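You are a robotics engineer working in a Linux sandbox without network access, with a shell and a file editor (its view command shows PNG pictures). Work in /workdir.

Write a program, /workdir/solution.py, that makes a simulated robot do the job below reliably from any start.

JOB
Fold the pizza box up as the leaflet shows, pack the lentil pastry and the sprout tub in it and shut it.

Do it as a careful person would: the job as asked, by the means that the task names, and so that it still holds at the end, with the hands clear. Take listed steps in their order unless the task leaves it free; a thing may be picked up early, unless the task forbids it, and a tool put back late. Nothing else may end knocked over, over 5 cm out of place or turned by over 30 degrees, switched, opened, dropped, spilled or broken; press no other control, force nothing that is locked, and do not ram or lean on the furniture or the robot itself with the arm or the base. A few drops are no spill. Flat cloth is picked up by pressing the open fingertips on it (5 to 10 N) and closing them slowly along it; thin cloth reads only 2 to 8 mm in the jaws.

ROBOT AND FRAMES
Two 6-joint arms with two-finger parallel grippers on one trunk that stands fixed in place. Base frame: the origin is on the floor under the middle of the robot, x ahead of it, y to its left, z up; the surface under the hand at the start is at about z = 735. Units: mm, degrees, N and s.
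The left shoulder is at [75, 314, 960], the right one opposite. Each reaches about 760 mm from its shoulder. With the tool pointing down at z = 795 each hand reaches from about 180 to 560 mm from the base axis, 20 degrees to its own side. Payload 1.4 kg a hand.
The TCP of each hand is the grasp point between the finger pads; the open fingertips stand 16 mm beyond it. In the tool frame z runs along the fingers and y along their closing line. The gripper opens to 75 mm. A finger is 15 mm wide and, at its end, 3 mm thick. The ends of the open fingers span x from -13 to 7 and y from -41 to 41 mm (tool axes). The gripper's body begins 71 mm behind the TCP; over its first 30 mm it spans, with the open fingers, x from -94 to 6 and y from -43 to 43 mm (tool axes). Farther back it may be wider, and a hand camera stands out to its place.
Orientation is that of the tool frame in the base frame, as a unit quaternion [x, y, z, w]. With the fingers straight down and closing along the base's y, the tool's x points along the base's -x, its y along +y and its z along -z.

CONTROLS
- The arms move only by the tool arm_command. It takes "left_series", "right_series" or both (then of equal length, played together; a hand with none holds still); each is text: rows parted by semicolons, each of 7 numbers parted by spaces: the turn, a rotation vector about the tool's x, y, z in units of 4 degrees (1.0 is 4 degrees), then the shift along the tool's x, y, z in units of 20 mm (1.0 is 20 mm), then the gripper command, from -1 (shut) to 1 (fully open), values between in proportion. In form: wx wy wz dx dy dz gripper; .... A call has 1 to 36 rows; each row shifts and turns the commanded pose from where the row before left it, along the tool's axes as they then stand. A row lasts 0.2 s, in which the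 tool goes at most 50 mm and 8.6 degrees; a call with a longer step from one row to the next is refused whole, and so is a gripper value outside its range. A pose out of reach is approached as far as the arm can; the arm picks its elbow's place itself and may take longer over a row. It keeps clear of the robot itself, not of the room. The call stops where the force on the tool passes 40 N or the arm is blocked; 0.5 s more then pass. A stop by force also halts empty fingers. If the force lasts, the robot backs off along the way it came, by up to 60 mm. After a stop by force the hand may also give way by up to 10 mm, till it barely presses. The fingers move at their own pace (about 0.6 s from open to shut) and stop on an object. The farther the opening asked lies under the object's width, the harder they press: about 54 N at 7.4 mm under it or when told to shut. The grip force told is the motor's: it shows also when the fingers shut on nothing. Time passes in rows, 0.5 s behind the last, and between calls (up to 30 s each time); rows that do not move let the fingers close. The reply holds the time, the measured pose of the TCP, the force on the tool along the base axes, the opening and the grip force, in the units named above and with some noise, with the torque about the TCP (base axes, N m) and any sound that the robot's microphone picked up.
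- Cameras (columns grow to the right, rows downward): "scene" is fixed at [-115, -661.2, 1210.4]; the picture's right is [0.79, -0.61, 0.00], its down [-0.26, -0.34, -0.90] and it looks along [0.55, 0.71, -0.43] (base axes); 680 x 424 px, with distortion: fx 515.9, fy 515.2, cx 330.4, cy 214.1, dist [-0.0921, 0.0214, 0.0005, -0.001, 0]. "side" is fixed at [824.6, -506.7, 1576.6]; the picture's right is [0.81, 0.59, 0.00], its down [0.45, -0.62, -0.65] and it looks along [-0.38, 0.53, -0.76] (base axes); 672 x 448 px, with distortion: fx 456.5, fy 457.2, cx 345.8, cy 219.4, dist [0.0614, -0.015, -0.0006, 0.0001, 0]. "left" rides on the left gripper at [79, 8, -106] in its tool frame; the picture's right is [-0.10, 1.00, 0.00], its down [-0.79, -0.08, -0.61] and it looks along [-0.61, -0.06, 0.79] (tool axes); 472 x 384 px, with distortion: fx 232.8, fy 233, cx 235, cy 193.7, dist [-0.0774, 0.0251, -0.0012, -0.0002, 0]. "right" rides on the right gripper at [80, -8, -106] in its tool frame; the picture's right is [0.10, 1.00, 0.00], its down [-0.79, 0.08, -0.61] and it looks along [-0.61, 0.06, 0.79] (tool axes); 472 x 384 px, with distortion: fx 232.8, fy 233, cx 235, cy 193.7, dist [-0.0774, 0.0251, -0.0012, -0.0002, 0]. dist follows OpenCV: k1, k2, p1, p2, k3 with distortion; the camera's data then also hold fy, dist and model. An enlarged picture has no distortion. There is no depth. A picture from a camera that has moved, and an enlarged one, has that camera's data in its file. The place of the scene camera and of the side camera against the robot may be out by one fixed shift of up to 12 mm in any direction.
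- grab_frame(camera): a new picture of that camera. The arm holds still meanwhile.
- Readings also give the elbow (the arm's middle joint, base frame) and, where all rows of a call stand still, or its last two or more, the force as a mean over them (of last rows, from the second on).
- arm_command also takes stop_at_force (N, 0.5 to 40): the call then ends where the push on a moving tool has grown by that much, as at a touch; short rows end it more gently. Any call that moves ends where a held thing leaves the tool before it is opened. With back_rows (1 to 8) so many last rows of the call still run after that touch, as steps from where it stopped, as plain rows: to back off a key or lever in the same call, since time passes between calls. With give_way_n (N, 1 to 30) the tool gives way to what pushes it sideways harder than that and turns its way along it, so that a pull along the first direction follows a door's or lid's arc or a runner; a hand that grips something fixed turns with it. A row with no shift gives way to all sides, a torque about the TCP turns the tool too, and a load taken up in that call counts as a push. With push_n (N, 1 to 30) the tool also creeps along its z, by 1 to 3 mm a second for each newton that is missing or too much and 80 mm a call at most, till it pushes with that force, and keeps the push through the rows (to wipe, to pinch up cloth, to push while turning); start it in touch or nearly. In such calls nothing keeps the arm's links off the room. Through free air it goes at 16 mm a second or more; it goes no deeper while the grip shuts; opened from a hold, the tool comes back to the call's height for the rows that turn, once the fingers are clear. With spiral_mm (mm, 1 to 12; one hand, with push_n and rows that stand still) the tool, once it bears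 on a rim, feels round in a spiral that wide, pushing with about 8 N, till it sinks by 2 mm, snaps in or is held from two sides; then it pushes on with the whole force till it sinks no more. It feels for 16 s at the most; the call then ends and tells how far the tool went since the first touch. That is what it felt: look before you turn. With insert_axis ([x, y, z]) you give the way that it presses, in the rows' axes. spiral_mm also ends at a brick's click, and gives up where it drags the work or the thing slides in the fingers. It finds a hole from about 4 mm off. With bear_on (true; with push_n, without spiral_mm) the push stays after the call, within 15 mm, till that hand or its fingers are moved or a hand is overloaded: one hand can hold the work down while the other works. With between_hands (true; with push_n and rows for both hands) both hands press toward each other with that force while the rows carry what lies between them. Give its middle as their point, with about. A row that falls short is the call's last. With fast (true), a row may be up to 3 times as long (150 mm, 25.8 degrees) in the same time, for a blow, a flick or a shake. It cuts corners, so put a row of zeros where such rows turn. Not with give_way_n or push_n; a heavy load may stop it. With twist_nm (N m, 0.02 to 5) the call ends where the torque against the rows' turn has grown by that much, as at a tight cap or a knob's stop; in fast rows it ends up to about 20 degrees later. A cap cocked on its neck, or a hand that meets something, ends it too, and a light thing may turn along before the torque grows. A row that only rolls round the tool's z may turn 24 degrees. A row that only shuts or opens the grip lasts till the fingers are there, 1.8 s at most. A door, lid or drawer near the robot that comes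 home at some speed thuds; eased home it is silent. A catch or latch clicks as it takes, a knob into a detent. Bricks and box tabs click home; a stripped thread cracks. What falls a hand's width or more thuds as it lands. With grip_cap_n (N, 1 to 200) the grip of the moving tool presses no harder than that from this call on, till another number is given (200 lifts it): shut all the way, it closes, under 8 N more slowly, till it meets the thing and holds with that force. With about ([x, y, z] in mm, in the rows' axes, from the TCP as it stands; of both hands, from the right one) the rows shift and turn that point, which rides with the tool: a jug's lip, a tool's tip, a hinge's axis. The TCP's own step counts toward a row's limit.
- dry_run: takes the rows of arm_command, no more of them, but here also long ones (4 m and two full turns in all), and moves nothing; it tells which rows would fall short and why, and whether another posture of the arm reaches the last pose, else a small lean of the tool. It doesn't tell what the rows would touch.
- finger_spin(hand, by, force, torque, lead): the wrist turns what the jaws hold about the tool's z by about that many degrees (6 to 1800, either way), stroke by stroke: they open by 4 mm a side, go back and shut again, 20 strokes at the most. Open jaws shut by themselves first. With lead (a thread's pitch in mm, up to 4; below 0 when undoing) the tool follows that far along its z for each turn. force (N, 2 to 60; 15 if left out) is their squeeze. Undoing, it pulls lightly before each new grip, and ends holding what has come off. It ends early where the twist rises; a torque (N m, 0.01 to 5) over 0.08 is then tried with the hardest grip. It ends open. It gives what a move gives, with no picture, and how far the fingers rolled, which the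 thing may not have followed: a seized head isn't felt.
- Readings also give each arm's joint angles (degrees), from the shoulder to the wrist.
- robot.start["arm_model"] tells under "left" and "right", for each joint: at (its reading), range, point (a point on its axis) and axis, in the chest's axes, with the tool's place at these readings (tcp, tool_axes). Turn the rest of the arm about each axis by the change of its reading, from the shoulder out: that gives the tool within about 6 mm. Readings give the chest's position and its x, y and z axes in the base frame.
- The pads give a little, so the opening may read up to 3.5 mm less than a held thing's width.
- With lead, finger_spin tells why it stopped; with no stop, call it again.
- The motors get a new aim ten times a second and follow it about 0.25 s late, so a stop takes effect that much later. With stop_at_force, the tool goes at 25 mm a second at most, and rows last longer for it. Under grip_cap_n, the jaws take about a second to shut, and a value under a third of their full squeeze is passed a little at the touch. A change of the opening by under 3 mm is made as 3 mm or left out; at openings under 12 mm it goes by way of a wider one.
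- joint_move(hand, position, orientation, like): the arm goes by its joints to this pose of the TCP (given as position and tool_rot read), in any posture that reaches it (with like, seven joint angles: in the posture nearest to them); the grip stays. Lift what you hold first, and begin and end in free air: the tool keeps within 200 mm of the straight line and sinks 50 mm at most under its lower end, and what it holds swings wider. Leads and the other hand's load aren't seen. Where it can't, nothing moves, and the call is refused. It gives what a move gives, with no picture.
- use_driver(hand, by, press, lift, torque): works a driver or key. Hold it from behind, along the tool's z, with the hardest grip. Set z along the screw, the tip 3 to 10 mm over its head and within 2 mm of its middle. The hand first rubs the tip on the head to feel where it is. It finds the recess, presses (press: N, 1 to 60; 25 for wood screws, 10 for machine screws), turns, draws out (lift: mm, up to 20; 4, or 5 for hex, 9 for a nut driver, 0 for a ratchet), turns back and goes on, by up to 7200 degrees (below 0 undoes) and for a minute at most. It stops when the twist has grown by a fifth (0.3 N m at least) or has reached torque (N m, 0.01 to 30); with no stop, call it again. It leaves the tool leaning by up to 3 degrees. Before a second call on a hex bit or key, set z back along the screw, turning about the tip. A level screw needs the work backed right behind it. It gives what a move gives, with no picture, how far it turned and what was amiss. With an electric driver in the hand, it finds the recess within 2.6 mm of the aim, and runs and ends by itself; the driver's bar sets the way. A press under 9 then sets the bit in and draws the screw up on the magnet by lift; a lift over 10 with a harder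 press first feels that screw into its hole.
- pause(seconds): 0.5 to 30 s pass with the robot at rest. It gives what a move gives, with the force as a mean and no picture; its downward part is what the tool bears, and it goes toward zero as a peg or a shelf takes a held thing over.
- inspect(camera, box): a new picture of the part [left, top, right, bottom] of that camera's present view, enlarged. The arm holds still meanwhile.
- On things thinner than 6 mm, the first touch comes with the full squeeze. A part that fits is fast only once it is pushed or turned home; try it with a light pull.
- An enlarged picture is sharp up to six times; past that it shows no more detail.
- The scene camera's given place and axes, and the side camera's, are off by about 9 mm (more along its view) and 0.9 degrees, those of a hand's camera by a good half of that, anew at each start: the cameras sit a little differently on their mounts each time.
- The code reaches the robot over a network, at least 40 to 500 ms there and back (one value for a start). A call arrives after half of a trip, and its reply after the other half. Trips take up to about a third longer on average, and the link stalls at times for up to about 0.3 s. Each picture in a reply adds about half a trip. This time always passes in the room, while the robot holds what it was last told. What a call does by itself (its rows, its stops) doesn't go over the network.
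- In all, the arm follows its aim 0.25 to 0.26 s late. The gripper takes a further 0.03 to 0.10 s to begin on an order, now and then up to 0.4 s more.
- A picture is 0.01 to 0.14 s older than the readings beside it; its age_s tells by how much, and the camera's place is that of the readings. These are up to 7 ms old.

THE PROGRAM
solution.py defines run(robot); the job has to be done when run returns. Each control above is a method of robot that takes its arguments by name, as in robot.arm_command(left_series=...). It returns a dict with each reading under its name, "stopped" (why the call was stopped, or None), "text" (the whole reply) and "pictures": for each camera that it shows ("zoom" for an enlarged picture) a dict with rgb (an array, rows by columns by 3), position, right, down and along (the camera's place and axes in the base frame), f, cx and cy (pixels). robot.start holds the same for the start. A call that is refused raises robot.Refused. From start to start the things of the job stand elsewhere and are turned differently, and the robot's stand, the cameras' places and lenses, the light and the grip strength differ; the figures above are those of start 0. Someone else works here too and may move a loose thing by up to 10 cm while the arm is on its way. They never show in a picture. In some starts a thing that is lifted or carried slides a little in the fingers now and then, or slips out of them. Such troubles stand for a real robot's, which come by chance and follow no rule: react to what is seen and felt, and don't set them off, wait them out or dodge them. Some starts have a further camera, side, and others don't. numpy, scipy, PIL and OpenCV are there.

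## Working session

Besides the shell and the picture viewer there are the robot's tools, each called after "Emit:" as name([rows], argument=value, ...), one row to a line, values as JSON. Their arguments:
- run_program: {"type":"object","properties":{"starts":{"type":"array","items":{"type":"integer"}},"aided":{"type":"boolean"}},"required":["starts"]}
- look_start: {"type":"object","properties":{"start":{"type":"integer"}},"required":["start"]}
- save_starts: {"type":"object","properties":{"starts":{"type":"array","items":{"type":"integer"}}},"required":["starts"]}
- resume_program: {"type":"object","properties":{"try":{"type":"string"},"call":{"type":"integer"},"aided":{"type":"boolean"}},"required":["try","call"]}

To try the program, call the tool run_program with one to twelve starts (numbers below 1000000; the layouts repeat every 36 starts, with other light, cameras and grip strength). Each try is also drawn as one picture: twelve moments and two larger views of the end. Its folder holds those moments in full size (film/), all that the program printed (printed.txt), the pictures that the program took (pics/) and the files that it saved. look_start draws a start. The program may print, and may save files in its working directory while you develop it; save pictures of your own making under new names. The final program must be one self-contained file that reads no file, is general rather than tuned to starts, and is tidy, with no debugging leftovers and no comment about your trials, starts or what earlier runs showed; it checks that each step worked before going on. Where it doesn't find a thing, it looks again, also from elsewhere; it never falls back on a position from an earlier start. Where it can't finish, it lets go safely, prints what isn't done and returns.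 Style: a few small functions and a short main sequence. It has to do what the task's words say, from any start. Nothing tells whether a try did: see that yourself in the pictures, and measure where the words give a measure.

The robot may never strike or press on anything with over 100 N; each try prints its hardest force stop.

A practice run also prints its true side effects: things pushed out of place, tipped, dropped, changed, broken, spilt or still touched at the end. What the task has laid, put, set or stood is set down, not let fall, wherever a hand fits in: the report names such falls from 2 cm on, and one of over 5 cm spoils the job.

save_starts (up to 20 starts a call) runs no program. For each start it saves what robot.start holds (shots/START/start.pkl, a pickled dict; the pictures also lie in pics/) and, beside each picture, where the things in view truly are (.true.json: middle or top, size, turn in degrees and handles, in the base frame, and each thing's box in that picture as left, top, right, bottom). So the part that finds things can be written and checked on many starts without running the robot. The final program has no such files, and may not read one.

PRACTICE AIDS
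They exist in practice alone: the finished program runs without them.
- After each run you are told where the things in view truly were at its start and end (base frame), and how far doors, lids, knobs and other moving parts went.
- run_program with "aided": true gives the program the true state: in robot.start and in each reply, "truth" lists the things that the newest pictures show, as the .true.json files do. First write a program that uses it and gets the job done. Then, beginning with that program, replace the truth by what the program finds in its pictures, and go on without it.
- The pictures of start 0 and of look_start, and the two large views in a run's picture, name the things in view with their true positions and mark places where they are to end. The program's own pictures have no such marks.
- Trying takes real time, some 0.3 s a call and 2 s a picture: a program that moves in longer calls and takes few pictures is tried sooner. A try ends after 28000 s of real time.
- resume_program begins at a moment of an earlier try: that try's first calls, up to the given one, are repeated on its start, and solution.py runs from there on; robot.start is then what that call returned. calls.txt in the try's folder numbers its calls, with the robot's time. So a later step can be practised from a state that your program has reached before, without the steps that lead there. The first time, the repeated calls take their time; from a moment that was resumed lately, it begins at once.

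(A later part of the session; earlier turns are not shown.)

```bash
cd /workdir && sed -n 1,620p solution.py
```

```text
"""Fold a pizza box from its flat blank, pack a lentil pastry and a sprout tub in it, and shut it.

A model of the hinged blank is fitted to the cameras' pictures. That tells where the box lies, how each crease stands
and how far the arms' readings are off. Every fold is checked in new pictures and repeated till it holds.
"""
import copy
from collections import namedtuple
from contextlib import suppress
from itertools import product

import cv2
import numpy as np
from scipy import ndimage
from scipy.spatial.transform import Rotation

X, Y, Z = np.eye(3)
DOWN = np.diag([-1.0, 1, -1])
TABLE = 735.0
HANDS = ("left", "right")
OTHER = {"left": "right", "right": "left"}


# ---------------------------------------------------------------- geometry

def unit(v):
    v = np.asarray(v, float)
    return v / np.linalg.norm(v, axis=-1, keepdims=True)


def way_of(degrees):
    return np.array([np.cos(np.radians(degrees)), np.sin(np.radians(degrees))])


def heading_of(v):
    return np.degrees(np.arctan2(v[1], v[0]))


def from_rotvec(degrees):
    return cv2.Rodrigues(np.radians(degrees))[0]


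def turn(axis, degrees):
    return from_rotvec(unit(axis) * degrees)


def rotvec(R):
    return np.degrees(Rotation.from_matrix(R).as_rotvec())


def pose(R=np.eye(3), p=(0, 0, 0)):
    T = np.eye(4)
    T[:3, :3], T[:3, 3] = R, p
    return T


def on_table(x, y, yaw):
    return pose(turn(Z, yaw), (x, y, TABLE))


def inv(T):
    return pose(T[:3, :3].T, -T[:3, :3].T @ T[:3, 3])


def apply(T, points):
    return np.asarray(points, float) @ T[:3, :3].T + T[:3, 3]


def about(point, R):
    return pose(R, point - R @ np.asarray(point, float))


# ---------------------------------------------------------------- the blank
# Box frame: origin under the middle of the base, x to the far side wall, y to the front wall.

CARD = 2.8
SIDE_X, END_Y, EAR_Y, WALL = 86.5, 91.5, 88.3, 48.2
WING_X, LID, FLAP = 82.0, 173.0, 39.8
NEAR, FAR = -1, 1
SIDE = {NEAR: "near", FAR: "far"}
FRONT, BACK = 1, -1
END = {FRONT: "front", BACK: "back"}


def blank_panels():
    """name -> parent, a point on its crease, the way it extends from there, its flat outline."""
    def both(half):
        return half + [(-x, y) for x, y in half[::-1]]

    top, lid = END_Y + WALL, -END_Y - WALL
    panels = {
        "base": (None, (0, 0), Y, both([(SIDE_X, -END_Y), (SIDE_X, END_Y)])),
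        "front": ("base", (0, END_Y), Y, both([(87.7, END_Y), (87.7, top)])),
        "top": ("front", (0, top), Y, both([(84.3, top), (84.3, 146.4)])),
        "inner": ("top", (0, 146.4), Y, both([(84.3, 146.4), (81.5, 191.7), (66, 191.7), (63.5, 194.3),
                                              (33, 194.3), (30.5, 191.7)])),
        "back": ("base", (0, -END_Y), -Y, both([(87.3, -END_Y), (87.3, lid)])),
        "lid": ("back", (0, lid), -Y, both([(83.3, lid), (83.3, lid - LID)])),
        "flap": ("lid", (0, lid - LID), -Y, both([(77, lid - LID), (65.5, lid - LID - FLAP)])),
    }
    for s, side in SIDE.items():
        def mirrored(outline):
            return [(s * x, y) for x, y in outline]

        edge = SIDE_X + WALL
        panels[side] = ("base", (s * SIDE_X, 0), s * X,
                        mirrored([(SIDE_X, -EAR_Y), (edge, -EAR_Y), (edge, EAR_Y), (SIDE_X, EAR_Y)]))
        for e, tip in ((FRONT, 147.2), (BACK, 142.7)):
            outline = [(132.7, EAR_Y), (132.7, tip - 20), (122.5, tip), (90.2, tip), (90.2, EAR_Y)]
            panels[f"{side} {END[e]} ear"] = (side, (0, e * EAR_Y), e * Y, mirrored([(x, e * y) for x, y in outline]))
        panels[f"{side} wing"] = ("lid", (s * WING_X, 0), s * X, mirrored([
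            (WING_X, -305.5), (122.2, -290.7), (122.2, -189.6), (114.5, -174), (106.5, -161.5), (98.5, -153),
            (89.5, -147.3), (WING_X, -146)]))
    return panels


PANELS = blank_panels()
CREASES = [name for name in PANELS if name != "base"]
HINGES = {name: (np.array([*PANELS[name][1], CARD / 2]), np.cross(PANELS[name][2], Z)) for name in CREASES}


def panel_poses(angles):
    """Where each panel's flat outline goes, in the box frame, when the creases stand at these angles."""
    poses = {"base": np.eye(4)}
    for name, (point, axis) in HINGES.items():
        poses[name] = poses[PANELS[name][0]] @ about(point, from_rotvec(axis * angles[name]))
    return poses


# ---------------------------------------------------------------- the arms' geometry

LIMITS = np.array([[-148, 173], [-88, 118], [2, 175], [-88, 88], [2, 178], [-118, 118]], float)
UPPER_ARM, FOREARM, WRIST, TCP = 264.0, np.array([-60.0, 0, 245]), 74.0, np.array([44.0, 0, 166.3])
STIFFNESS = np.array([3500, 6200, 6200, 400, 280, 150])  # N mm per degree
OPEN = 75.0
MOUNT = {"left": pose(turn(Z, 95.6) @ turn(X, -37.74), (79.5, 7.8, -107.4)),
         "right": pose(turn(Z, 84.4) @ turn(X, -37.74), (79.5, -7.8, -105.8))}


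def arm_base(hand):
    sign = 1 if hand == "right" else -1
    return sign, np.array([60.0, -300 * sign, 960])


def arm_frames(hand, q):
    """The frames of the six joints and of the tool."""
    sign, base = arm_base(hand)
    links = [pose(turn(Z, sign * q[0]), base), pose(turn(Y, q[1]), 20 * X), pose(turn(Y, q[2]), UPPER_ARM * Z),
             pose(turn(Y, q[3]), FOREARM), pose(turn(X, sign * (q[4] - 90)), WRIST * Z),
             pose(turn(Z, sign * q[5])), pose(p=TCP)]
    for i in range(1, len(links)):
        links[i] = links[i - 1] @ links[i]
    return links


def arm_joints(hand, tool):
    """The joint angles for a tool pose, and the room (degrees) left to their limits: below 0 is out of reach."""
    sign, base = arm_base(hand)
    wrist = apply(tool, -TCP) - base
    heading = heading_of(wrist)
    R = turn(Z, -heading) @ tool[:3, :3]
    pitch, lean, roll = np.arctan2(R[0, 2], R[2, 2]), -np.arcsin(np.clip(R[1, 2], -1, 1)), np.arctan2(R[1, 0], R[1, 1])
    out, up = np.hypot(*wrist[:2]) - 20 - WRIST * np.sin(pitch), wrist[2] - WRIST * np.cos(pitch)
    fore = np.linalg.norm(FOREARM)
    cosine = (out ** 2 + up ** 2 - UPPER_ARM ** 2 - fore ** 2) / (2 * UPPER_ARM * fore)
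    bend = np.arccos(np.clip(cosine, -1, 1))
    shoulder = np.arctan2(out, up) - np.arctan2(fore * np.sin(bend), UPPER_ARM + fore * np.cos(bend))
    elbow = bend + np.arctan2(-FOREARM[0], FOREARM[2])
    q = np.degrees([0, shoulder, elbow, pitch % (2 * np.pi) - shoulder - elbow, sign * lean, sign * roll])
    q += [sign * heading, 0, 0, 0, 90, 0]
    stretch = (0.97 - cosine) * 100
    return q, min((q - LIMITS[:, 0]).min(), (LIMITS[:, 1] - q).min(), stretch)


def tool_pose(reply, hand):
    return pose(Rotation.from_quat(reply[hand + "_tool_rot"]).as_matrix(), reply[hand + "_position"])


def bearing(hand, T, point, force):
    """The pose to tell the soft arm so that it stands at T and pushes with this force at that point of the tool."""
    q = arm_joints(hand, T)[0]
    levers = [apply(arm_frames(hand, q + d * 0.01)[-1], point) - apply(T, point) for d in np.eye(6)]
    return arm_frames(hand, q + np.degrees(np.dot(levers, force) / 0.01) / STIFFNESS)[-1]


# ---------------------------------------------------------------- what is known, and how well

# How far off, in mm and degrees: the scene camera, a hand from one move to the next, and a hand where it waits.
SCENE, SLACK, PARK = (np.repeat(spread, 3) for spread in ((9, 0.8), (1, 0.3), (4, 0.6)))


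def nudge(x):
    return pose(from_rotvec(x[3:]), x[:3])


class Belief:
    """A Kalman filter over the box, its creases, the arms' reading errors and the cameras' mounts."""

    def __init__(self):
        spreads = {"box": [200, 200, 30], "creases": [0.05] * len(CREASES), "scene": SCENE}
        for hand in HANDS:
            spreads[hand + " joints"] = [1.2, 1.5, 2, 3, 2, 3]
            spreads[hand + " base"] = [10, 8, 8]
            spreads[hand + " slack"] = SLACK
            spreads[hand + " mount"] = [5, 4, 5, 0.5, 0.5, 0.5]
        spreads.update({hand + " park": PARK for hand in HANDS})
        ends = np.cumsum([len(s) for s in spreads.values()])
        self.at = {name: np.arange(end - len(s), end) for (name, s), end in zip(spreads.items(), ends)}
        self.at.update({name: self.at["creases"][i:i + 1] for i, name in enumerate(CREASES)})
        self.loose = set()  # the creases that have been worked and are not held by anything
        self.x = np.zeros(ends[-1])
        self.x[self.at["box"]] = 450, -130, 0  # the middle of what the arms reach
        self.P = np.diag(np.concatenate(list(spreads.values())) ** 2.0)

    def __getitem__(self, name):
        return self.x[self.at[name]]

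    def expect(self, name, value, spread):
        """Forget what was known of this part and take it to be `value`, give or take `spread`."""
        i = self.at[name]
        self.x[i] = value
        self.P[i, :] = self.P[:, i] = 0
        self.P[i, i] = np.square(spread)

    def loosen(self, name, spread):
        i = self.at[name]
        self.P[i, i] += np.square(spread)

    def shift(self, name, value, spread):
        """This part has moved to about `value`."""
        self.x[self.at[name]] = value
        self.loosen(name, spread)

    def forget_slack(self):
        for hand in HANDS:
            self.expect(hand + " slack", 0, SLACK)

    def box(self):
        return on_table(*self["box"])

    def angle(self, crease):
        return self[crease][0]

    def angles(self):
        return dict(zip(CREASES, self["creases"]))

    def loose_angles(self):
        return {name: self.angle(name) for name in CREASES if name in self.loose}

    def corners(self):
        """The corners of all panels in the base frame."""
        poses = panel_poses(self.angles())
        return np.concatenate([apply(self.box() @ poses[name], np.pad(panel[3], ((0, 0), (0, 1))))
                               for name, panel in PANELS.items()])

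    def tool(self, hand, read):
        """Where the tool truly is when it reads like this."""
        q = arm_joints(hand, read)[0]
        T = arm_frames(hand, q + self[hand + " joints"])[-1]
        slack = self[hand + " slack"]
        return pose(from_rotvec(slack[3:]) @ T[:3, :3], T[:3, 3] + self[hand + " base"] + slack[:3])

    def reading(self, hand, tool):
        """What the tool has to read to be truly at this pose, and the room to the joints' limits there."""
        slack = self[hand + " slack"]
        T = pose(from_rotvec(-slack[3:]) @ tool[:3, :3], tool[:3, 3] - self[hand + " base"] - slack[:3])
        q, room = arm_joints(hand, T)
        read = arm_frames(hand, q - self[hand + " joints"])[-1]
        return read, min(room, arm_joints(hand, read)[1])

    def camera(self, view):
        if view.name not in HANDS:
            return view.pose @ nudge(self[view.name])
        at = self.tool(view.name, view.pose @ inv(MOUNT[view.name])) @ self.mount(view.name)
        return at @ nudge(self[view.name + " park"]) if view.parked else at

    def mount(self, hand):
        return MOUNT[hand] @ nudge(self[hand + " mount"])

    def slopes(self, f, names):
        """The slopes of f() along the named parts of the state."""
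        here = f()
        J = np.zeros((len(here), len(self.x)))
        for i in np.concatenate([self.at[name] for name in names]):
            self.x[i] += 0.01
            J[:, i] = (f() - here) / 0.01
            self.x[i] -= 0.01
        return J

    def correct(self, f, names, measured, noise):
        """Take in a measurement of f(), which depends on the named parts of the state."""
        x0 = self.x.copy()
        for _ in range(4):
            J = self.slopes(f, names)
            K = self.P @ J.T @ np.linalg.inv(J @ self.P @ J.T + np.eye(len(J)) * noise ** 2)
            self.x = x0 + K @ (measured - f() + J @ (self.x - x0))
        P = self.P - K @ J @ self.P
        self.P = (P + P.T) / 2


# ---------------------------------------------------------------- pictures

class View:
    """One picture with its camera's data."""

    def __init__(self, name, picture, parked=False):
        self.name, self.parked = name, parked
        errors = ["slack", "park"] if parked else ["slack", "joints", "base", "mount"]
        self.parts = ["box"] + ([f"{name} {error}" for error in errors] if name in HANDS else [name])
        self.rgb = cv2.GaussianBlur(picture["rgb"].astype(np.float32), (0, 0), 0.7)
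        self.size = np.array(self.rgb.shape[1::-1])
        axes = np.column_stack([picture[k] for k in ("right", "down", "along")])
        self.pose = pose(Rotation.from_matrix(axes).as_matrix(), picture["position"])
        self.focal = np.array([picture["f"], picture.get("fy", picture["f"])])
        self.centre = np.array([picture["cx"], picture["cy"]])
        self.dist = np.array(picture.get("dist", np.zeros(5)), float)

    def pixels(self, points):
        """Where points, given in the camera's frame, fall in the picture."""
        n = points[..., :2] / np.maximum(points[..., 2:], 1e-3)
        x, y = n[..., :1], n[..., 1:]
        r2 = np.minimum(x * x + y * y, 3.0)
        k1, k2, p1, p2, k3 = self.dist
        skew = np.concatenate([2 * p1 * x * y + p2 * (r2 + 2 * x * x), p1 * (r2 + 2 * y * y) + 2 * p2 * x * y], -1)
        return (n * (1 + k1 * r2 + k2 * r2 ** 2 + k3 * r2 ** 3) + skew) * self.focal + self.centre

    def shows(self, points, border=3):
        uv = self.pixels(points)
        return (points[..., 2] > 15) & (uv >= border).all(-1) & (uv < self.size - border).all(-1)

    def colours(self, uv):
        if not uv.size:
            return np.zeros((*uv.shape[:-1], 3))
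        return cv2.remap(self.rgb, uv.astype(np.float32), None, cv2.INTER_LINEAR, borderMode=cv2.BORDER_REPLICATE)


def outline_samples(step=6.0):
    """Points along the outlines of all panels: panel, place, outward way, and whether the card is cut there."""
    outlines = [np.float32(panel[3]) for panel in PANELS.values()]
    found = []
    for k, outline in enumerate(outlines):
        for a, b in zip(outline, np.roll(outline, -1, 0)):
            out = np.sign(cv2.contourArea(outline, True)) * unit(b - a)[::-1] * (1, -1)
            count = int(np.linalg.norm(b - a) / step)
            for p in (a + (b - a) * (i + 0.5) / count for i in range(count)):
                cut = all(cv2.pointPolygonTest(other, tuple(p + out), False) < 0 for other in outlines)
                found.append((k, *p, CARD / 2, *out, 0, cut))
    found = np.array(found)
    return found[:, 0].astype(int), found[:, 1:4], found[:, 4:7], found[:, 7] > 0


def half_planes(outline):
    """Rows (a, b, c) with a x + b y + c >= 0 all over the inside of a flat outline."""
    hull = np.pad(cv2.convexHull(np.float32(outline))[:, 0], ((0, 0), (0, 1)), constant_values=1)
    return np.resize(np.cross(hull, np.roll(hull, -1, 0)), (10, 3))


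def lineage(name):
    return [] if name == "base" else [name] + lineage(PANELS[name][0])


EDGE_PANEL, EDGE_POINT, EDGE_OUT, EDGE_CUT = outline_samples()
BOUNDS = np.array([half_planes(panel[3]) for panel in PANELS.values()])
CARRIED = {crease: np.array([crease in lineage(name) for name in PANELS])[EDGE_PANEL] for crease in CREASES}
WOOD = 0.35  # how blue the table looks beside level card


def shade(way):
    """How bright a face that looks this way is beside a level one."""
    return np.interp(way[..., 2], (-1, 0, 1), (0.1, 0.6, 1))


def dot(a, b):
    return (a * b).sum(-1)


def card_hits(poses, eye, points):
    """For each panel and each ray from the eye through a point: how many mm beyond that point they meet."""
    start = np.einsum("kji,kj->ki", poses[:, :3, :3], eye - poses[:, :3, 3])[:, None]
    rays = (points - eye) @ poses[:, :3, :3]
    share = (CARD / 2 - start[..., 2]) / (rays[..., 2] + 1e-9)
    met = start + share[..., None] * rays
    met[..., 2] = 1
    inside = (met @ BOUNDS.transpose(0, 2, 1) >= 0).all(-1) & (share > 0)
    return np.where(inside, (share - 1) * np.linalg.norm(points - eye, axis=1), np.inf)


class Edges:
    """The edges of the card that a picture should show, each as a step up or down in the blue."""

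    def __init__(self, view, seen, angles, chosen=None):
        self.view, self.poses = view, panel_poses(angles)
        i = np.arange(len(EDGE_PANEL)) if chosen is None else np.flatnonzero(chosen)
        poses, eye = np.array(list(self.poses.values())), inv(seen)[:3, 3]
        facing = np.sign(dot(eye - poses[:, :3, 3], poses[:, :3, 2]) - CARD / 2)
        normals, own = poses[:, :3, 2] * facing[:, None], EDGE_PANEL[i]
        out, middle = (np.einsum("nij,nj->ni", poses[own, :3, :3], v[i]) for v in (EDGE_OUT, EDGE_POINT))
        middle += poses[own, :3, 3]
        sight = unit(eye - middle)
        aside = unit(out * dot(sight, normals[own])[:, None] - normals[own] * dot(sight, out)[:, None])
        cut_face = EDGE_CUT[i] & (dot(sight, out) > 0.3)
        bare = EDGE_CUT[i] | (dot(sight, out) > 0)
        points = middle + np.where(bare[:, None], normals[own], aside) * CARD / 2
        hits = card_hits(poses, eye, points + aside * 1.5)
        hits[own, np.arange(len(i))] = np.inf
        behind = np.where(np.isinf(hits.min(0)), WOOD, shade(normals)[hits.argmin(0)])
        step = np.where(cut_face, 1, np.log(shade(normals)[own] / behind))
        fold = (facing[own] < 0) & (hits.min(0) > -6) & (~bare | (step < 0))
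        keep = (np.where(EDGE_CUT[i], hits.min(0) > 0, fold) & (np.abs(step) > 0.25) & (dot(sight, normals[own]) > 0.08)
                & view.shows(apply(seen, points)))
        self.index, self.points, self.aside, self.sign = i[keep], points[keep], aside[keep], np.sign(step[keep])
        self.uv = view.pixels(apply(seen, self.points))
        self.across = view.pixels(apply(seen, self.points + self.aside)) - self.uv

    def steps(self, reach):
        """Offsets in mm across the edges, and how strongly the picture steps there; NaN at the black gripper."""
        offsets = np.arange(-reach - 6, reach + 6.1, 0.5)
        colour = self.view.colours(self.uv[:, None] + self.across[:, None] * offsets[:, None])
        before, after = colour[:, 10:-14, 2], colour[:, 14:-10, 2]
        steps = self.sign[:, None] * (before - after) / (np.maximum(before, after) + 20)
        black = ndimage.minimum_filter1d(colour.max(-1) < 40, 11)
        steps[ndimage.maximum_filter1d(black, 1 if self.view.parked else 21)[:, 12:-12]] = np.nan
        return offsets[12:-12], steps


# ---------------------------------------------------------------- fitting the box to pictures

FINGERTIPS = np.array([[5.7, -40.0, 16.5], [5.7, 40.0, 16.5]])
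CLEAR_STEP = 0.12
FAR_FIT = 16, 12, 8, 5, 3, 2, 2  # how far, in mm, each round of a fit looks for the edges


def seen_by(belief, view):
    """The box's pose in the camera's frame."""
    return inv(belief.camera(view)) @ belief.box()


def edge_slopes(belief, view):
    """The edges that a picture should show, and how many mm they move sideways along each part of the state."""
    seen = seen_by(belief, view)
    edges = Edges(view, seen, belief.angles())

    def moved():
        D = inv(seen) @ seen_by(belief, view)
        return np.r_[D[:3, 3], np.radians(rotvec(D[:3, :3]))]

    J = np.c_[edges.aside, np.cross(edges.points, edges.aside)] @ belief.slopes(moved, view.parts)
    for name, (point, axis) in HINGES.items():
        swing = np.cross(edges.poses[name][:3, :3] @ axis, edges.points - apply(edges.poses[name], point))
        J[:, belief.at[name][0]] = np.radians(dot(swing, edges.aside)) * CARRIED[name][edges.index]
    return edges, J


def edge_misses(belief, view, reach):
    """How many mm the picture's edges lie beside the believed ones, and the slopes of those."""
    edges, J = edge_slopes(belief, view)
    offsets, steps = edges.steps(reach)
    steps = np.nan_to_num(steps)
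    k = np.clip(np.argmax(steps * np.exp(-0.5 * (offsets / reach) ** 2), 1), 1, len(offsets) - 2)
    a, b, c = (steps[np.arange(len(k)), k + d] for d in (-1, 0, 1))
    miss = offsets[k] + 0.5 * np.clip(0.5 * (a - c) / np.minimum(a - 2 * b + c, -1e-6), -1, 1)
    return miss[b > CLEAR_STEP], J[b > CLEAR_STEP]


def clarity(steps):
    return np.clip(steps / CLEAR_STEP - 0.5, 0, 1)


def likely_slide(belief, views):
    """The small move of the box over the table that puts most of its edges on those of the pictures."""
    moves = np.array(list(product(range(-24, 25, 2), range(-24, 25, 2), range(-8, 9))))
    scores = -np.abs(moves) @ (0.5, 0.5, 1.5)
    for view in views:
        edges, J = edge_slopes(belief, view)
        found = ndimage.maximum_filter1d(clarity(np.nan_to_num(edges.steps(40)[1])), 9)
        columns = np.clip(np.int32(moves @ J[:, belief.at["box"]].T * 2 + 80.5), 0, 160)
        scores += found[np.arange(len(J)), columns].sum(1)
    return moves[scores.argmax()]


def fit(belief, views, reaches, jolt=0):
    """Correct the belief so that the card's edges lie on those of the pictures, beginning `jolt` away from it."""
    x0, P0 = belief.x, belief.P
    belief.x = x0 + jolt
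    for reach in reaches:
        miss, J = map(np.concatenate, zip(*(edge_misses(belief, view, reach) for view in views)))
        step = belief.x - x0
        miss += J @ step
        for k in range(8):
            scale = max(0.8, reach * 0.8 * 0.85 ** k)
            weight = 1 / (1 + ((miss - J @ step) / scale) ** 2) ** 2 / max(1.5, reach) ** 2
            P = np.linalg.solve(np.eye(len(x0)) + P0 @ (J.T * weight) @ J, P0)
            step = P @ J.T @ (weight * miss)
        belief.x, belief.P = x0 + step, (P + P.T) / 2


def judge(belief, views):
    """A function that tells of each edge that the pictures should show, from 0 to 1, how clearly it is there."""
    seen = [seen_by(belief, view) for view in views]

    def agreement(angles, chosen=None):
        found = []
        for view, T in zip(views, seen):
            offsets, steps = Edges(view, T, angles, chosen).steps(4)
            found.append((clarity(steps) * (1 - np.abs(offsets) / 5)).max(1))
        found = np.concatenate(found)
        return found[~np.isnan(found)]

    return agreement


def likeness(belief, views):
    """The share of the believed edges that the pictures bear out."""
    found = judge(belief, views)(belief.angles())
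    return found.sum() / (len(found) + 5)


def best_fit(belief, views, reaches, tries):
    """Fit from several beginnings, till one agrees well with the pictures, and keep the best."""
    x0, P0, fits = belief.x, belief.P, []
    jolts = np.random.default_rng(0).multivariate_normal(0 * x0, P0, tries - 1, check_valid="ignore")
    for jolt in [0, *jolts]:
        belief.x, belief.P = x0, P0
        fit(belief, views, reaches, jolt)
        fits.append((likeness(belief, views), belief.x, belief.P))
        if fits[-1][0] > 0.8:
            break
    share, belief.x, belief.P = max(fits, key=lambda found: found[0])
    return share


def carried_by(creases):
    return np.any([CARRIED[name] for name in creases] + [EDGE_PANEL < 0], 0)


def search_creases(belief, views, before):
    """The angles that suit the pictures best, of the creases that were worked since they stood as `before`."""
    agreement, likely = judge(belief, views), belief.angles()

    def best(angles, choices):
        chosen = carried_by(choices[0])
        return {**angles, **max(choices, key=lambda choice: (agreement({**angles, **choice}, chosen) - 0.5).sum()
                                - max(abs(angle - likely[name]) for name, angle in choice.items()) / 3)}

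    angles = likely
    if len(before) > 1:
        angles = best(likely, [{name: angle + share * (likely[name] - angle) for name, angle in before.items()}
                               for share in np.linspace(0, 1.1, 23)])
    for name in [name for name in CREASES if name in before] * min(2, len(before)):
        trials = np.arange(-50 if "ear" in name else -4, 96 if name in ("back", "lid", "front") else 110, 2)
        angles = best(angles, [{name: angle} for angle in [angles[name], *trials]])
    return list(angles.values())


def follow(belief, views, before):
    """Find where the box has slid and how its creases stand now; returns how well the pictures then agree."""
    belief.shift("box", belief["box"] + likely_slide(belief, views), [4, 4, 1.5])
    placed = copy.deepcopy(belief)
    fit(placed, views, (4, 3, 2))
    placed.shift("creases", belief["creases"], 0)
    angles = search_creases(placed, views, before)
    for each in (belief, placed):
        each.shift("creases", angles, 0)
    fit(belief, views, (5, 4, 3, 2, 2), placed.x - belief.x)
    return likeness(belief, views)


def refit(belief, views, expected):
    """Bring the belief up to date with these pictures; returns how well they then agree with it."""
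    before = {name: belief.angle(name) for name in expected}
    belief.loose.update(expected)
    for name in belief.loose:
        belief.shift(name, expected.get(name, belief.angle(name)), 4 if name in expected else 2)
    best = copy.deepcopy(belief)
    share = follow(best, views, before)
    for view in views:
        if share < 0.6:
            moved = copy.deepcopy(belief)
            moved.loosen("box", [100, 100, 15])
            locate(moved, view, 144, np.arange(-20, 21, 4))
            share, best = max((share + 0.001, best), (follow(moved, views, before), moved), key=lambda pair: pair[0])
    belief.x, belief.P = best.x, best.P
    belief.forget_slack()
    return share


def probes(belief, view):
    """Points in the box frame that should show white card, with 1, or the table round it, with -1."""
    eye, poses = inv(seen_by(belief, view))[:3, 3], np.array(list(panel_poses(belief.angles()).values()))
    grid = np.stack(np.meshgrid(np.arange(-400.0, 400, 16), np.arange(-600.0, 500, 16), [0]), -1)[:, :, 0]
    hits = card_hits(poses, eye, grid.reshape(-1, 3))
    up = (poses[:, 2, 2] * np.sign(dot(eye - poses[:, :3, 3], poses[:, :3, 2])))[hits.argmin(0)].reshape(grid.shape[:2])
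    beyond = hits.min(0).reshape(up.shape)
    card = np.isfinite(beyond)
    rim = ndimage.binary_dilation(card, iterations=2) & ~ndimage.binary_erosion(card, iterations=2)
    rim &= ~card | (up > -0.3)
    return (grid + unit(grid - eye) * np.where(card, beyond, 0)[..., None])[rim], np.where(card, 1, -1)[rim]


def locate(belief, view, radius, yaws):
    """Search the table for the card, and correct the belief by where the picture has it."""
    points, signs = probes(belief, view)
    to_camera, steps = inv(belief.camera(view)), np.arange(-radius, radius + 1, 12)
    places = belief["box"] + np.array(list(product(steps, steps, yaws)))

    def paleness(places):
        spots = np.array([apply(to_camera @ on_table(*place), points) for place in places])
        colour = view.colours(view.pixels(spots))
        return np.where(view.shows(spots) & (colour.max(-1) > 40), colour[..., 2] / (colour[..., 0] + 10), np.nan)

    wood, card = np.nanpercentile(np.append(paleness(places[::37]), WOOD), (15, 90))
    scores = [np.nansum(signs * np.clip((paleness(some) - wood) / (card - wood + 0.01) - 0.5, -0.3, 0.3), 1)
              for some in np.array_split(places, len(places) // 500 + 1)]
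    best = to_camera @ on_table(*places[np.concatenate(scores).argmax()])
    marks = np.array(list(product((-90, 90), (-140, 90), [0])))

    def bearings(seen):
        return unit(apply(seen, marks)).ravel()

    belief.correct(lambda: bearings(seen_by(belief, view)), view.parts, bearings(best),
                   12 / np.linalg.norm(best[:3, 3]))
```

```bash
cd /workdir && sed -n 620,1180p solution.py
```

```text
                   12 / np.linalg.norm(best[:3, 3]))


def align(belief, view, radius):
    """Fit one picture whose camera is little known; where that fails, search this far round and fit again."""
    searched = copy.deepcopy(belief)
    share = best_fit(belief, [view], FAR_FIT, 3)
    if share < 0.8:
        locate(searched, view, radius, np.arange(-9, 10, 3))
        if best_fit(searched, [view], FAR_FIT, 20) > share:
            belief.x, belief.P = searched.x, searched.P
    share = likeness(belief, [view])
    belief.forget_slack()
    return share


def fingertip(grey, near, half):
    """The top of the dark finger that stands near this pixel, or None."""
    corner = np.maximum(np.round(near).astype(int) - half, 0)
    patch = grey[corner[1]:corner[1] + 2 * half, corner[0]:corner[0] + 2 * half]
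    dark, light = np.percentile(patch, 3), np.median(patch[:half // 2])
    blobs = cv2.connectedComponents(np.uint8(patch < 0.6 * dark + 0.4 * light))[1]
    finger = np.bincount(blobs[-1], minlength=2)[1:].argmax() + 1
    rows, columns = np.nonzero(blobs == finger)
    if light < dark + 35 or len(rows) < 20 or rows.min() == 0:
        return None
    return corner + (columns[rows < rows.min() + half / 12].mean(), rows.min() - 1)


def find_mount(belief, hand, views):
    """Learn how the hand's camera sits from the open fingertips, which alone are dark in all of these pictures."""
    def expected():
        return views[0].pixels(apply(inv(belief.mount(hand)), FINGERTIPS)).ravel()

    grey = np.max([view.rgb.mean(-1) for view in views], 0)
    tips = [fingertip(grey, near, 60) for near in expected().reshape(2, 2)]
    if any(tip is None for tip in tips):
        return False
    belief.correct(expected, [hand + " mount"], np.ravel(tips), 1.0)
    return True


# ---------------------------------------------------------------- moving

TIP = np.array([0, 0, 16.0])
HAND_CORNERS = np.array([(0, -41, 16), (0, 41, 16), (-94, 43, -71), (-94, -43, -71), (6, 43, -71), (6, -43, -71),
                         (100, 0, -106), (-44, 0, -166), (-94, 0, -130)])
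TRUNK_X, TRUNK_Z = 140, 865


class Trouble(Exception):
    """The job can't go on."""


def between(A, B, share):
    w = rotvec(B[:3, :3] @ A[:3, :3].T)
    return pose(from_rotvec(w * share) @ A[:3, :3], A[:3, 3] + (B[:3, 3] - A[:3, 3]) * share)


def gap(A, B):
    """How far apart two poses are: mm, degrees."""
    return np.linalg.norm(B[:3, 3] - A[:3, 3]), np.linalg.norm(rotvec(A[:3, :3].T @ B[:3, :3]))


def shifted(T, by):
    return pose(p=by) @ T


def tip_height(T, opening):
    """How far the lowest corner of the fingertips is above the table."""
    return apply(T, [(x, y * (opening / 2 + 3), TIP[2]) for x in (-6, 6) for y in (-1, 1)])[:, 2].min() - TABLE


def leaning(hand, yaw, out, aside=0):
    """Fingers down, then turned, and leant so that they point away from the robot and toward the other arm."""
    return turn(X, arm_base(hand)[0] * aside) @ turn(Y, -out) @ turn(Z, yaw) @ DOWN


def tip_at(R, point):
    return pose(R, point - R @ TIP)


def looking(hand, eye, target):
    """The tool pose that has the hand's camera at the eye, with the target in the free part of its picture."""
    along = unit(target - eye)
    y = unit(np.cross(X, along))
    R = np.column_stack([np.cross(y, along), y, along]) @ turn(Y, 17)
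    return pose(R, eye - R @ MOUNT[hand][:3, 3])


def in_steps(start, path, step):
    """The poses of a path, no more than `step` mm and 7 degrees apart."""
    steps = []
    for A, B in zip([start] + path, path):
        mm, degrees = gap(A, B)
        count = max(1, int(np.ceil(max(mm / step, degrees / 7))))
        steps += [between(A, B, (i + 1) / count) for i in range(count)]
    return steps


class Rig:
    """The robot, with its newest readings and the poses that its hands were last told."""

    def __init__(self, robot):
        self.robot, self.now, self.belief = robot, robot.start, Belief()
        self.aim = {hand: tool_pose(self.now, hand) for hand in HANDS}
        self.opening = {hand: min(OPEN, self.now[hand + "_opening"]) for hand in HANDS}
        self.lenses = {name: View(name, robot.start["pictures"][name]) for name in ("scene", "right", "left")}
        self.busy = set()  # the hands that are at work on something
        self.top = TABLE  # how high the card may stand
        self.clicks = 0  # how many were heard
        self.edge = None  # how far ahead the table begins

    def tool(self, hand):
        """The hand's true pose in the base frame."""
        return self.belief.tool(hand, tool_pose(self.now, hand))

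    def told(self, hand):
        return self.belief.tool(hand, self.aim[hand])

    def force(self, hand):
        return np.array(self.now[hand + "_force"])

    def width(self, hand):
        return self.now[hand + "_opening"]

    def room(self, hand, poses, margin=50):
        """How freely the arm reaches all of these poses, this far from the trunk: below 0 it doesn't."""
        corners = np.concatenate([apply(T, HAND_CORNERS) for T in poses])
        trunk = np.maximum(corners[:, 0] - TRUNK_X, corners[:, 2] - TRUNK_Z).min()
        return min(trunk - margin, *(self.belief.reading(hand, T)[1] for T in poses))

    def row(self, hand, T, opening):
        """The row that leads to this true pose; the hand's aim goes along."""
        read = self.belief.reading(hand, T)[0]
        D, self.aim[hand], self.opening[hand] = inv(self.aim[hand]) @ read, read, np.clip(opening, 0, OPEN)
        numbers = *rotvec(D[:3, :3]) / 4, *D[:3, 3] / 20, 2 * self.opening[hand] / OPEN - 1
        return " ".join(f"{v:.5f}" for v in numbers)

    def play(self, tracks, step=30, **options):
        """Lead one or both hands through lists of (true pose, opening), till the end or till they are stopped."""
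        steps = {}
        for hand, track in tracks.items():
            before = [self.told(hand)] + [T for T, _ in track]
            steps[hand] = [(U, opening) for A, (B, opening) in zip(before, track) for U in in_steps(A, [B], step)]
        count = max(map(len, steps.values()))
        for first in range(0, count, 36):
            series = {hand + "_series": ";".join(self.row(hand, *track[min(i, len(track) - 1)])
                                                 for i in range(first, min(first + 36, count)))
                      for hand, track in steps.items()}
            self.now = self.robot.arm_command(**series, **options)
            self.clicks += self.now["text"].count("click")
            if self.now["stopped"]:
                self.aim.update({hand: tool_pose(self.now, hand) for hand in tracks})
                if "force" in self.now["stopped"] and "stop_at_force" not in options:
                    raise Trouble(f"the {' or the '.join(tracks)} hand met too much resistance")
                break

    def move(self, hand, path, opening=None, **options):
        opening = self.opening[hand] if opening is None else opening
        self.play({hand: [(T, opening) for T in path]}, **options)

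    def lead(self, hand, track, chunk):
        """Follow a track under load: after every few poses, aim past it by as much as the hand fell short."""
        past = np.zeros(3)
        for first in range(0, len(track), chunk):
            part = track[first:first + chunk]
            self.play({hand: [(shifted(T, past), opening) for T, opening in part]}, step=10)
            past = np.clip(past + 0.8 * (part[-1][0] - self.tool(hand))[:3, 3], -20, 20)

    def go(self, hand, path, opening=None, step=30):
        """Move through free air and make sure that the hand arrives."""
        for _ in range(4):
            self.move(hand, path, opening, step=step)
            mm, degrees = gap(self.tool(hand), path[-1])
            if mm < 2.2 and degrees < 1.2:
                return
            path, self.aim[hand] = path[-1:], tool_pose(self.now, hand)
        if mm > 6:
            raise Trouble(f"the {hand} hand did not get where it has to go")

    def raised(self, hand, T, height):
        """This pose, lifted till both fingertips are at the height, and drawn in as far as the arm needs."""
        T = shifted(T, Z * max(0, height - tip_height(T, OPEN)))
        tip = apply(T, TIP)
        axis = np.cross(unit((tip - arm_base(hand)[1]) * (1, 1, 0)), Z)
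        leant = [about(tip, turn(axis, degrees)) @ T for degrees in sorted(range(-30, 61, 3), key=abs)]
        return next((U for U in leant if self.room(hand, [U]) > 6), T)

    def travel(self, hand, path, opening):
        """Rise, swing over by the joints to above the path's first pose, and go down along the path."""
        height = max(110, self.top - TABLE + 45)
        self.move(hand, [self.raised(hand, self.told(hand), height)])
        above = self.raised(hand, path[0], height)
        a, b = (arm_joints(hand, T)[0] for T in (self.told(hand), above))
        count = int(np.abs(b - a).max() / 6) + 1
        swing = [arm_frames(hand, a + (b - a) * i / count)[-1] for i in range(1, count + 1)]
        swing = [shifted(T, Z * max(0, TABLE + height - 10 - apply(T, HAND_CORNERS)[:, 2].min())) for T in swing]
        self.go(hand, swing + [above, path[0]], opening, step=40)
        if path[1:]:
            self.go(hand, path[1:], step=10)

    def park(self, hand):
        """Wait in front of the shoulder, with the hand's camera on the box."""
        corners = self.belief.corners()
        eye = 290, {"left": 280, "right": -390}[hand], max(TABLE + 330, self.top + 190)
        T = self.raised(hand, looking(hand, np.array(eye), (corners.min(0) + corners.max(0)) / 2), 0)
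        if hand not in self.busy and gap(self.told(hand), T)[0] > 20:
            self.travel(hand, [T], OPEN)

    def let_go(self, hand):
        """Open the fingers a little and draw the hand back from its work."""
        for _ in range(2):
            if hand in self.busy:
                T, opening = self.tool(hand), self.opening[hand]
                if opening < self.width(hand) - 1:
                    opening = self.width(hand) + 20
                with suppress(Trouble):
                    self.move(hand, [shifted(T, unit(Z - T[:3, 2]) * mm) for mm in (1, 2, 4, 15, 60)], opening,
                              grip_cap_n=200)
                    self.busy.remove(hand)

    def picture(self, camera, box=None, parked=False):
        if box is None:
            return View(camera, self.robot.grab_frame(camera=camera)["pictures"][camera], parked)
        return View(camera, self.robot.inspect(camera=camera, box=[int(v) for v in box])["pictures"]["zoom"], parked)

    def close_up(self, camera, points):
        """An enlarged picture of the part of a parked camera's view where these points lie."""
        lens = self.lenses[camera]
        at = self.tool(camera) @ self.belief.mount(camera) if camera in HANDS else self.belief.camera(lens)
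        uv = lens.pixels(apply(inv(at), points))
        low = np.clip(uv.min(0) - 20, 0, lens.size - 60)
        return self.picture(camera, (*low, *np.clip(uv.max(0) + 20, low + 60, lens.size)), True)


# ---------------------------------------------------------------- looking

MAP = np.stack(np.meshgrid(np.arange(140.0, 760, 2), np.arange(-300.0, 560, 2), [TABLE], indexing="ij"), -1)[:, :, 0]


def look(rig, corners):
    """Enlarged pictures of these points from every camera that is not at work."""
    rig.top = corners[:, 2].max()
    for hand in HANDS:
        rig.park(hand)
    return [rig.close_up(camera, corners) for camera in rig.lenses if camera not in rig.busy]


def survey(rig, expected=None):
    """See how the box stands; `expected` names the creases that were worked and their likely angles."""
    expected = expected or {}
    after = copy.deepcopy(rig.belief)
    for name, angle in expected.items():
        after.expect(name, angle, 0)
    corners = np.r_[rig.belief.corners(), after.corners()]
    if refit(rig.belief, look(rig, corners), expected) < 0.5:
        around = np.concatenate([corners + (x, y, 0) for x in (-80, 80) for y in (-80, 80)])
        if refit(rig.belief, look(rig, around), rig.belief.loose_angles()) < 0.35:
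            raise Trouble("the box is not to be made out in the pictures")
    rig.top = rig.belief.corners()[:, 2].max()


def find_box(rig):
    """Search the table for the flat blank, with one camera after the other."""
    for camera in rig.lenses:
        if camera in HANDS:
            rig.park(camera)
        view, belief = rig.picture(camera), Belief()
        locate(belief, view, 180, np.arange(-33, 34, 3))
        belief.expect("box", belief["box"], [40, 40, 5])
        if best_fit(belief, [view], FAR_FIT, 6) > 0.6:
            rig.belief = Belief()
            rig.belief.expect("box", belief["box"], [40, 40, 5])
            return
    raise Trouble("the blank is not to be seen")


def calibrate_hand(rig, hand):
    """Learn how the hand and its camera truly sit, from pictures of the blank in three postures."""
    rig.park(OTHER[hand])
    sign, shoulder = arm_base(hand)
    tips, views = [], []
    for x, y, z, yaw, out, aside in ((-30, 40, 140, 27, 0, 0), (-20, 40, 90, -17, 16, 16), (-30, 30, 110, 73, -11, 16)):
        spot = apply(rig.belief.box(), (x, -sign * y, z))
        spot[:2] -= unit((spot - shoulder)[:2]) * max(0, np.hypot(*(spot - shoulder)[:2]) - 500)
        rig.go(hand, [rig.raised(hand, tip_at(leaning(hand, sign * yaw, out, aside), spot), 0)], OPEN)
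        tips.append(rig.picture(hand, (125, 90, 345, 255)))
        views.append(rig.picture(hand))
    if not find_mount(rig.belief, hand, tips):
        raise Trouble(f"the {hand} camera does not show the fingertips")
    return [align(rig.belief, view, 72) for view in views]


def calibrate(rig):
    """Bring both hands and all cameras into agreement about where the blank lies."""
    shares = [share for hand in HANDS for share in calibrate_hand(rig, hand)]
    for view in look(rig, rig.belief.corners()):
        rig.belief.expect(view.parts[-1], 0, PARK if view.name in HANDS else SCENE)
        shares.append(align(rig.belief, view, 36))
    if min(shares) < 0.45:
        raise Trouble("the cameras do not agree on where the blank lies")


def look_at(rig, x, y):
    """Hold the left hand's camera high over the table, aimed at this spot."""
    eye = np.array([min(x - 110, 330), (y + 280) / 2, max(TABLE + 370, rig.top + 190)])
    rig.travel("left", [rig.raised("left", looking("left", eye, (x, y, TABLE)), 0)], OPEN)


def from_above(rig, height):
    """What the left hand's camera shows, laid on a map this high over the table: red, green and blue, or NaN."""
    view = rig.picture("left")
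    spots = apply(inv(rig.belief.camera(view)), MAP + Z * height)
    colours = view.colours(view.pixels(spots))
    return np.where(view.shows(spots) & (colours.max(-1) > 20), colours.transpose(2, 0, 1) + 12, np.nan)


def table_edge(rig):
    """How far ahead of the robot the table's wood begins, to the left of the blank."""
    look_at(rig, 370, 250)
    red, _, blue = from_above(rig, 0)[:, :, np.abs(MAP[0, :, 1] - 280) < 100]
    orange = np.log(red / blue)
    wood = np.nansum(np.sign(orange - np.nanmedian(orange[MAP[:, 0, 0] > 370]) + 0.12), 1)
    return MAP[np.cumsum(wood).argmin(), 0, 0]


# ---------------------------------------------------------------- ways to take hold of the card

FINGER = 3.0  # thickness at the tip


class Stance:
    """A hand astride a crease. Places are (out, up) from the crease; at angle 90 the fingers point straight down."""

    def __init__(self, belief, name, hand, facing=1, along=0, lean=0):
        self.belief, self.hand, self.facing, self.along, self.lean = belief, hand, facing, along, lean
        parent, point, way, _ = PANELS[name]
        line = np.cross(Z, way)
        crease = pose(np.column_stack([way, line, Z]), np.array([*point, CARD / 2]) + np.abs(line) * along)
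        self.crease = panel_poses(belief.angles())[parent] @ crease

    def frame(self):
        return self.belief.box() @ self.crease

    def tip(self, finger):
        """The fingertip that stands this far outward of the hand's middle, in the tool's frame."""
        return TIP + Y * self.facing * finger

    def pose(self, angle, place, finger=0.0):
        R = turn(Y, 90 - angle) @ turn(X, -self.lean) @ np.column_stack([self.facing * Y, self.facing * X, -Z])
        return self.frame() @ pose(R, (place[0], 0, place[1]) - R @ self.tip(finger))

    def holding(self, angle, radius):
        """The pose that holds the panel by its faces, the tips this far from the crease."""
        return self.pose(angle, radius * way_of(angle))

    def spanning(self, outer, inner):
        """The pose and the opening that have the two fingertips at these places."""
        opening = np.linalg.norm(outer - inner)
        return self.pose(90 + heading_of(outer - inner), outer, opening / 2), opening


def outer_face(angle, radius, off=0):
    """A place on the outside of a panel that stands at this angle."""
    return radius * way_of(angle) + (CARD / 2 + off) * way_of(angle - 90)


def best_stance(rig, name, hand, poses, alongs=(0,), leans=(0,), enough=8):
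    """The stance in which the arm has most room for the poses that it has to take."""
    def merit(stance):
        room = rig.room(hand, poses(stance))
        return min(room, enough) + room / 20 - abs(stance.lean) / 10 - abs(stance.along - np.mean(alongs)) / 50

    return max((Stance(rig.belief, name, hand, *choice) for choice in product((1, -1), alongs, leans)), key=merit)


class Grasp:
    """A hold on a panel's faces: the fingertips at a point of the flat blank, pointing along a heading."""

    def __init__(self, belief, name, point, heading, facing):
        self.belief, self.name = belief, name
        z = np.array([*way_of(heading), 0])
        self.flat = tip_at(np.column_stack([np.cross(facing * Z, z), facing * Z, z]), (*point, CARD / 2))

    def pose(self, angles, back=0):
        """The hand's pose when the named creases stand at these angles, drawn back along the fingers by `back`."""
        panel = panel_poses({**self.belief.angles(), **angles})[self.name]
        return self.belief.box() @ panel @ self.flat @ pose(p=-Z * back)

    def path(self, first, last, count):
        first, last = ({**self.belief.angles(), **angles} for angles in (first, last))
        return [self.pose({name: first[name] + (last[name] - first[name]) * (i + 1) / count for name in first})
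                for i in range(count)]

    def sweep(self, first, top, last):
        """Poses of the whole way: in, through these angles, and out."""
        ends = [self.pose(first, 60), self.pose(first), self.pose(last, 80)]
        return ends + self.path(first, top, 4) + self.path(top, last, 4)


def sprung_back(angle):
    """Where a crease comes to rest after it was bent this far."""
    return 0.62 * (angle - 16)


def bear_down(rig, hand, pose_for, force):
    """Press with this force; `pose_for` gives the pose to tell for a force. Returns the force to ask for."""
    asked = 0.6 * force
    for _ in range(3):
        rig.move(hand, [pose_for(asked)], step=6)
        asked += np.clip(0.8 * (force - rig.force(hand)[2]), -10, 10)
    return asked


def press(rig, hand, spots, force, lean=12, goal=None):
    """Hold the blank down with the shut fingers on one of these spots, which the arm also reaches at the goal."""
    boxes = [rig.belief.box()] + ([] if goal is None else [goal])

    def standing(spot, yaw, out, aside):
        return tip_at(leaning(hand, yaw, out, aside), (*spot, CARD))

    def cost(choice):
        spot, yaw, out, aside = choice
        room = rig.room(hand, [shifted(box @ standing(*choice), Z * z) for box in boxes for z in (-12, 50)])
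        over = max(0, rig.edge + 35 - apply(boxes[-1], (*spot, 0))[0])
        return over + max(0, 8 - room) + np.hypot(out, aside - lean) / 8 + abs(yaw) / 60 + spots.index(spot)

    T = boxes[0] @ standing(*min(product(spots, (0, -45, 45), range(0, 33, 8), (lean, lean + 12)), key=cost))
    rig.park(OTHER[hand])
    rig.travel(hand, [shifted(T, Z * 45), shifted(T, Z * 6)], 0)
    rig.busy.add(hand)
    bear_down(rig, hand, lambda asked: bearing(hand, T, TIP, -Z * asked), force)


def is_at(rig, place, within):
    return (np.abs(rig.belief["box"] - place) < within).all()


def hold_front(rig, place):
    """Pinch the finished front wall with the left hand, and slide the box to a place."""
    T = Stance(rig.belief, "front", "left").pose(90, (-3.4, 18))
    rig.travel("left", [shifted(T, Z * 50), T], 36)
    pinch(rig, "left", T)
    if not 6 < rig.width("left") < 14:
        raise Trouble("the left hand has not got the front wall")
    if not is_at(rig, place, (8, 8, 3)):
        rig.go("left", [on_table(*place) @ inv(rig.belief.box()) @ rig.tool("left")], step=12)
        rig.belief.shift("box", place, [3, 3, 2])
        survey(rig)


def pinch(rig, hand, T):
    """Shut the fingers on a panel."""
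    rig.busy.add(hand)
    rig.move(hand, [T] * 7, 0)
    if rig.width(hand) < 0.8:
        raise Trouble(f"the {hand} hand missed the card")


# ---------------------------------------------------------------- folding the tray
# Each action returns the angles at which it should have left the creases that it worked.

WORK = 372, -55, 0  # where both arms reach all of the box
EAR_REST = {BACK: 90, FRONT: 76}  # the front ears have to spring against their wall, to be caught under its top


def near_work(rig, inset=20):
    """Where the blank has to lie for a fingertip, this far in from its near crease, to have the table under it."""
    return max(WORK[0], rig.edge + SIDE_X + 32 - inset), *WORK[1:]


def drag(rig, place, give):
    """Slide the blank under a fingertip of each hand. The arms give by some millimetres before it follows."""
    start, goal, force = rig.belief.box(), on_table(*place), 14
    way = np.linalg.norm(apply(goal - start, [(0, 115, 0), (0, -170, 0)]), axis=1).max()
    end = 1 + give / way
    press(rig, "left", [(0, 115), (-50, 115), (-50, 170)], force, 0, between(start, goal, end))
    press(rig, "right", [(0, -170), (-50, -170)], force, 0, between(start, goal, end))
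    told = {hand: inv(start) @ rig.told(hand) for hand in HANDS}
    tips = {hand: apply(inv(start) @ rig.tool(hand), TIP) for hand in HANDS}
    past = {hand: np.zeros(3) for hand in HANDS}
    for share in [*np.linspace(0, end, int(way / 35) + 2)[1:], end, end]:
        box = between(start, goal, share)
        rig.play({hand: [(shifted(box @ told[hand], past[hand]), 0)] for hand in HANDS}, step=8)
        for hand in HANDS:
            short = apply(box, tips[hand]) - apply(rig.tool(hand), TIP)
            past[hand] += *(0.6 * short[:2]), (rig.force(hand)[2] - force) / 4
    rig.belief.shift("box", place, [4, 4, 2])


def bring_blank(rig, place):
    for give in (12, 14, 18, 22, 22):
        if not is_at(rig, place, (14, 18, 4)):
            attempt(rig, drag, (max(place[0], rig.belief["box"][0] - 110), *place[1:]), give)
            survey(rig)
    if not is_at(rig, place, (22, 26, 7)):
        raise Trouble("the blank would not slide within reach")


class Foot:
    """The right hand astride a side wall: its inner fingertip pins the base down, the outer one works the wall."""

    def __init__(self, rig, name, inset):
        self.inset, self.force = inset, 25
        self.gain = 0.5 if name == "near" else 0.25  # the arm gives way as the hand tilts, most where it is stretched

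        def poses(stance):
            self.stance = stance
            return [self.pose(88, OPEN, 0, 60), self.pose(88, 68), self.squeezing(95 if inset < 28 else 120)[0]]

        self.stance = best_stance(rig, name, "right", poses, alongs=(0, -20, -40), leans=(0, 8, 15, 22), enough=18)
        rig.travel("right", [self.pose(88, OPEN, 0, up) for up in (60, 5)], OPEN)
        rig.busy.add("right")
        self.force = bear_down(rig, "right", lambda asked: self.pose(88, OPEN, asked), self.force)

    def pose(self, angle, opening, force=None, up=0):
        force = self.force if force is None else force
        T = self.stance.pose(angle, (-self.inset, CARD / 2 + up + FINGER * max(0, way_of(angle - 90)[1])), -opening / 2)
        push = force * np.array([-0.11, 0, -1 - self.gain * way_of(angle - 90)[1]])
        return bearing("right", T, self.stance.tip(-opening / 2), self.stance.frame()[:3, :3] @ push)

    def squeezing(self, wall):
        """The pose and the opening that have the outer fingertip on the face of the wall at this angle."""
        tilt, share = np.interp(wall, (80, 120), (25, 38)), np.interp(wall, (90, 130), (1, 0.8))
        opening = (self.inset * way_of(wall)[1] + CARD / 2) / way_of(wall - tilt)[1]
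        return self.pose(90 + tilt, opening, self.force * share), opening

    def leaving(self, opening):
        return [(self.pose(90, opening, self.force * share), opening) for share in (1, 0.5, 0)]


def raise_wall(rig, side):
    """Squeeze a side wall toward a fingertip on the base: first its edge, tilting the hand, then its face."""
    name = SIDE[side]
    angle = rig.belief.angle(name)
    reach = outer_face(angle, WALL)[0]
    inset = min(68 - reach, 57)
    bring_blank(rig, near_work(rig, inset) if side == NEAR else WORK)
    foot = Foot(rig, name, inset)
    span = inset + reach
    if angle < 55:
        rig.move("right", [foot.pose(88, span + 3)] + [foot.pose(88, span)] * 3, span - 10, grip_cap_n=10.5)
        while inset + 12 < rig.width("right") < span - 5.5:
            span = rig.width("right")
            rig.move("right", [foot.pose(90, span - 12)] * 3, span - 15)
        span = rig.width("right")
    if angle < 55 and span > inset + 12:
        tilts = [(85, 0), (85, 0)] * int(angle < 8) + [(92, 0), (99, 1), (106, 2.5), (112, 4.5), (117, 6)]
        rig.move("right", [foot.pose(tilt, span - less) for tilt, less in tilts], span - 20)
        width = rig.width("right")
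        if width > span - 17 or inset < 28:
            rig.play({"right": [(foot.pose(110, width + 6), width + 6)] + foot.leaving(min(OPEN, span + 6))})
            return {name: angle + max(4, 13 - angle / 5)}
    top = np.interp(inset, (28, 57), (135, 160))
    track = [foot.squeezing(a) for a in np.linspace(max(angle, 80), top, 9)]
    rig.play({"right": track}, step=8, grip_cap_n=12)
    if rig.now["stopped"]:
        raise Trouble(f"the {name} wall slipped off the finger")
    rig.robot.pause(seconds=4)
    rig.play({"right": track[-2::-2] + foot.leaving(max(65, inset + 15))})
```

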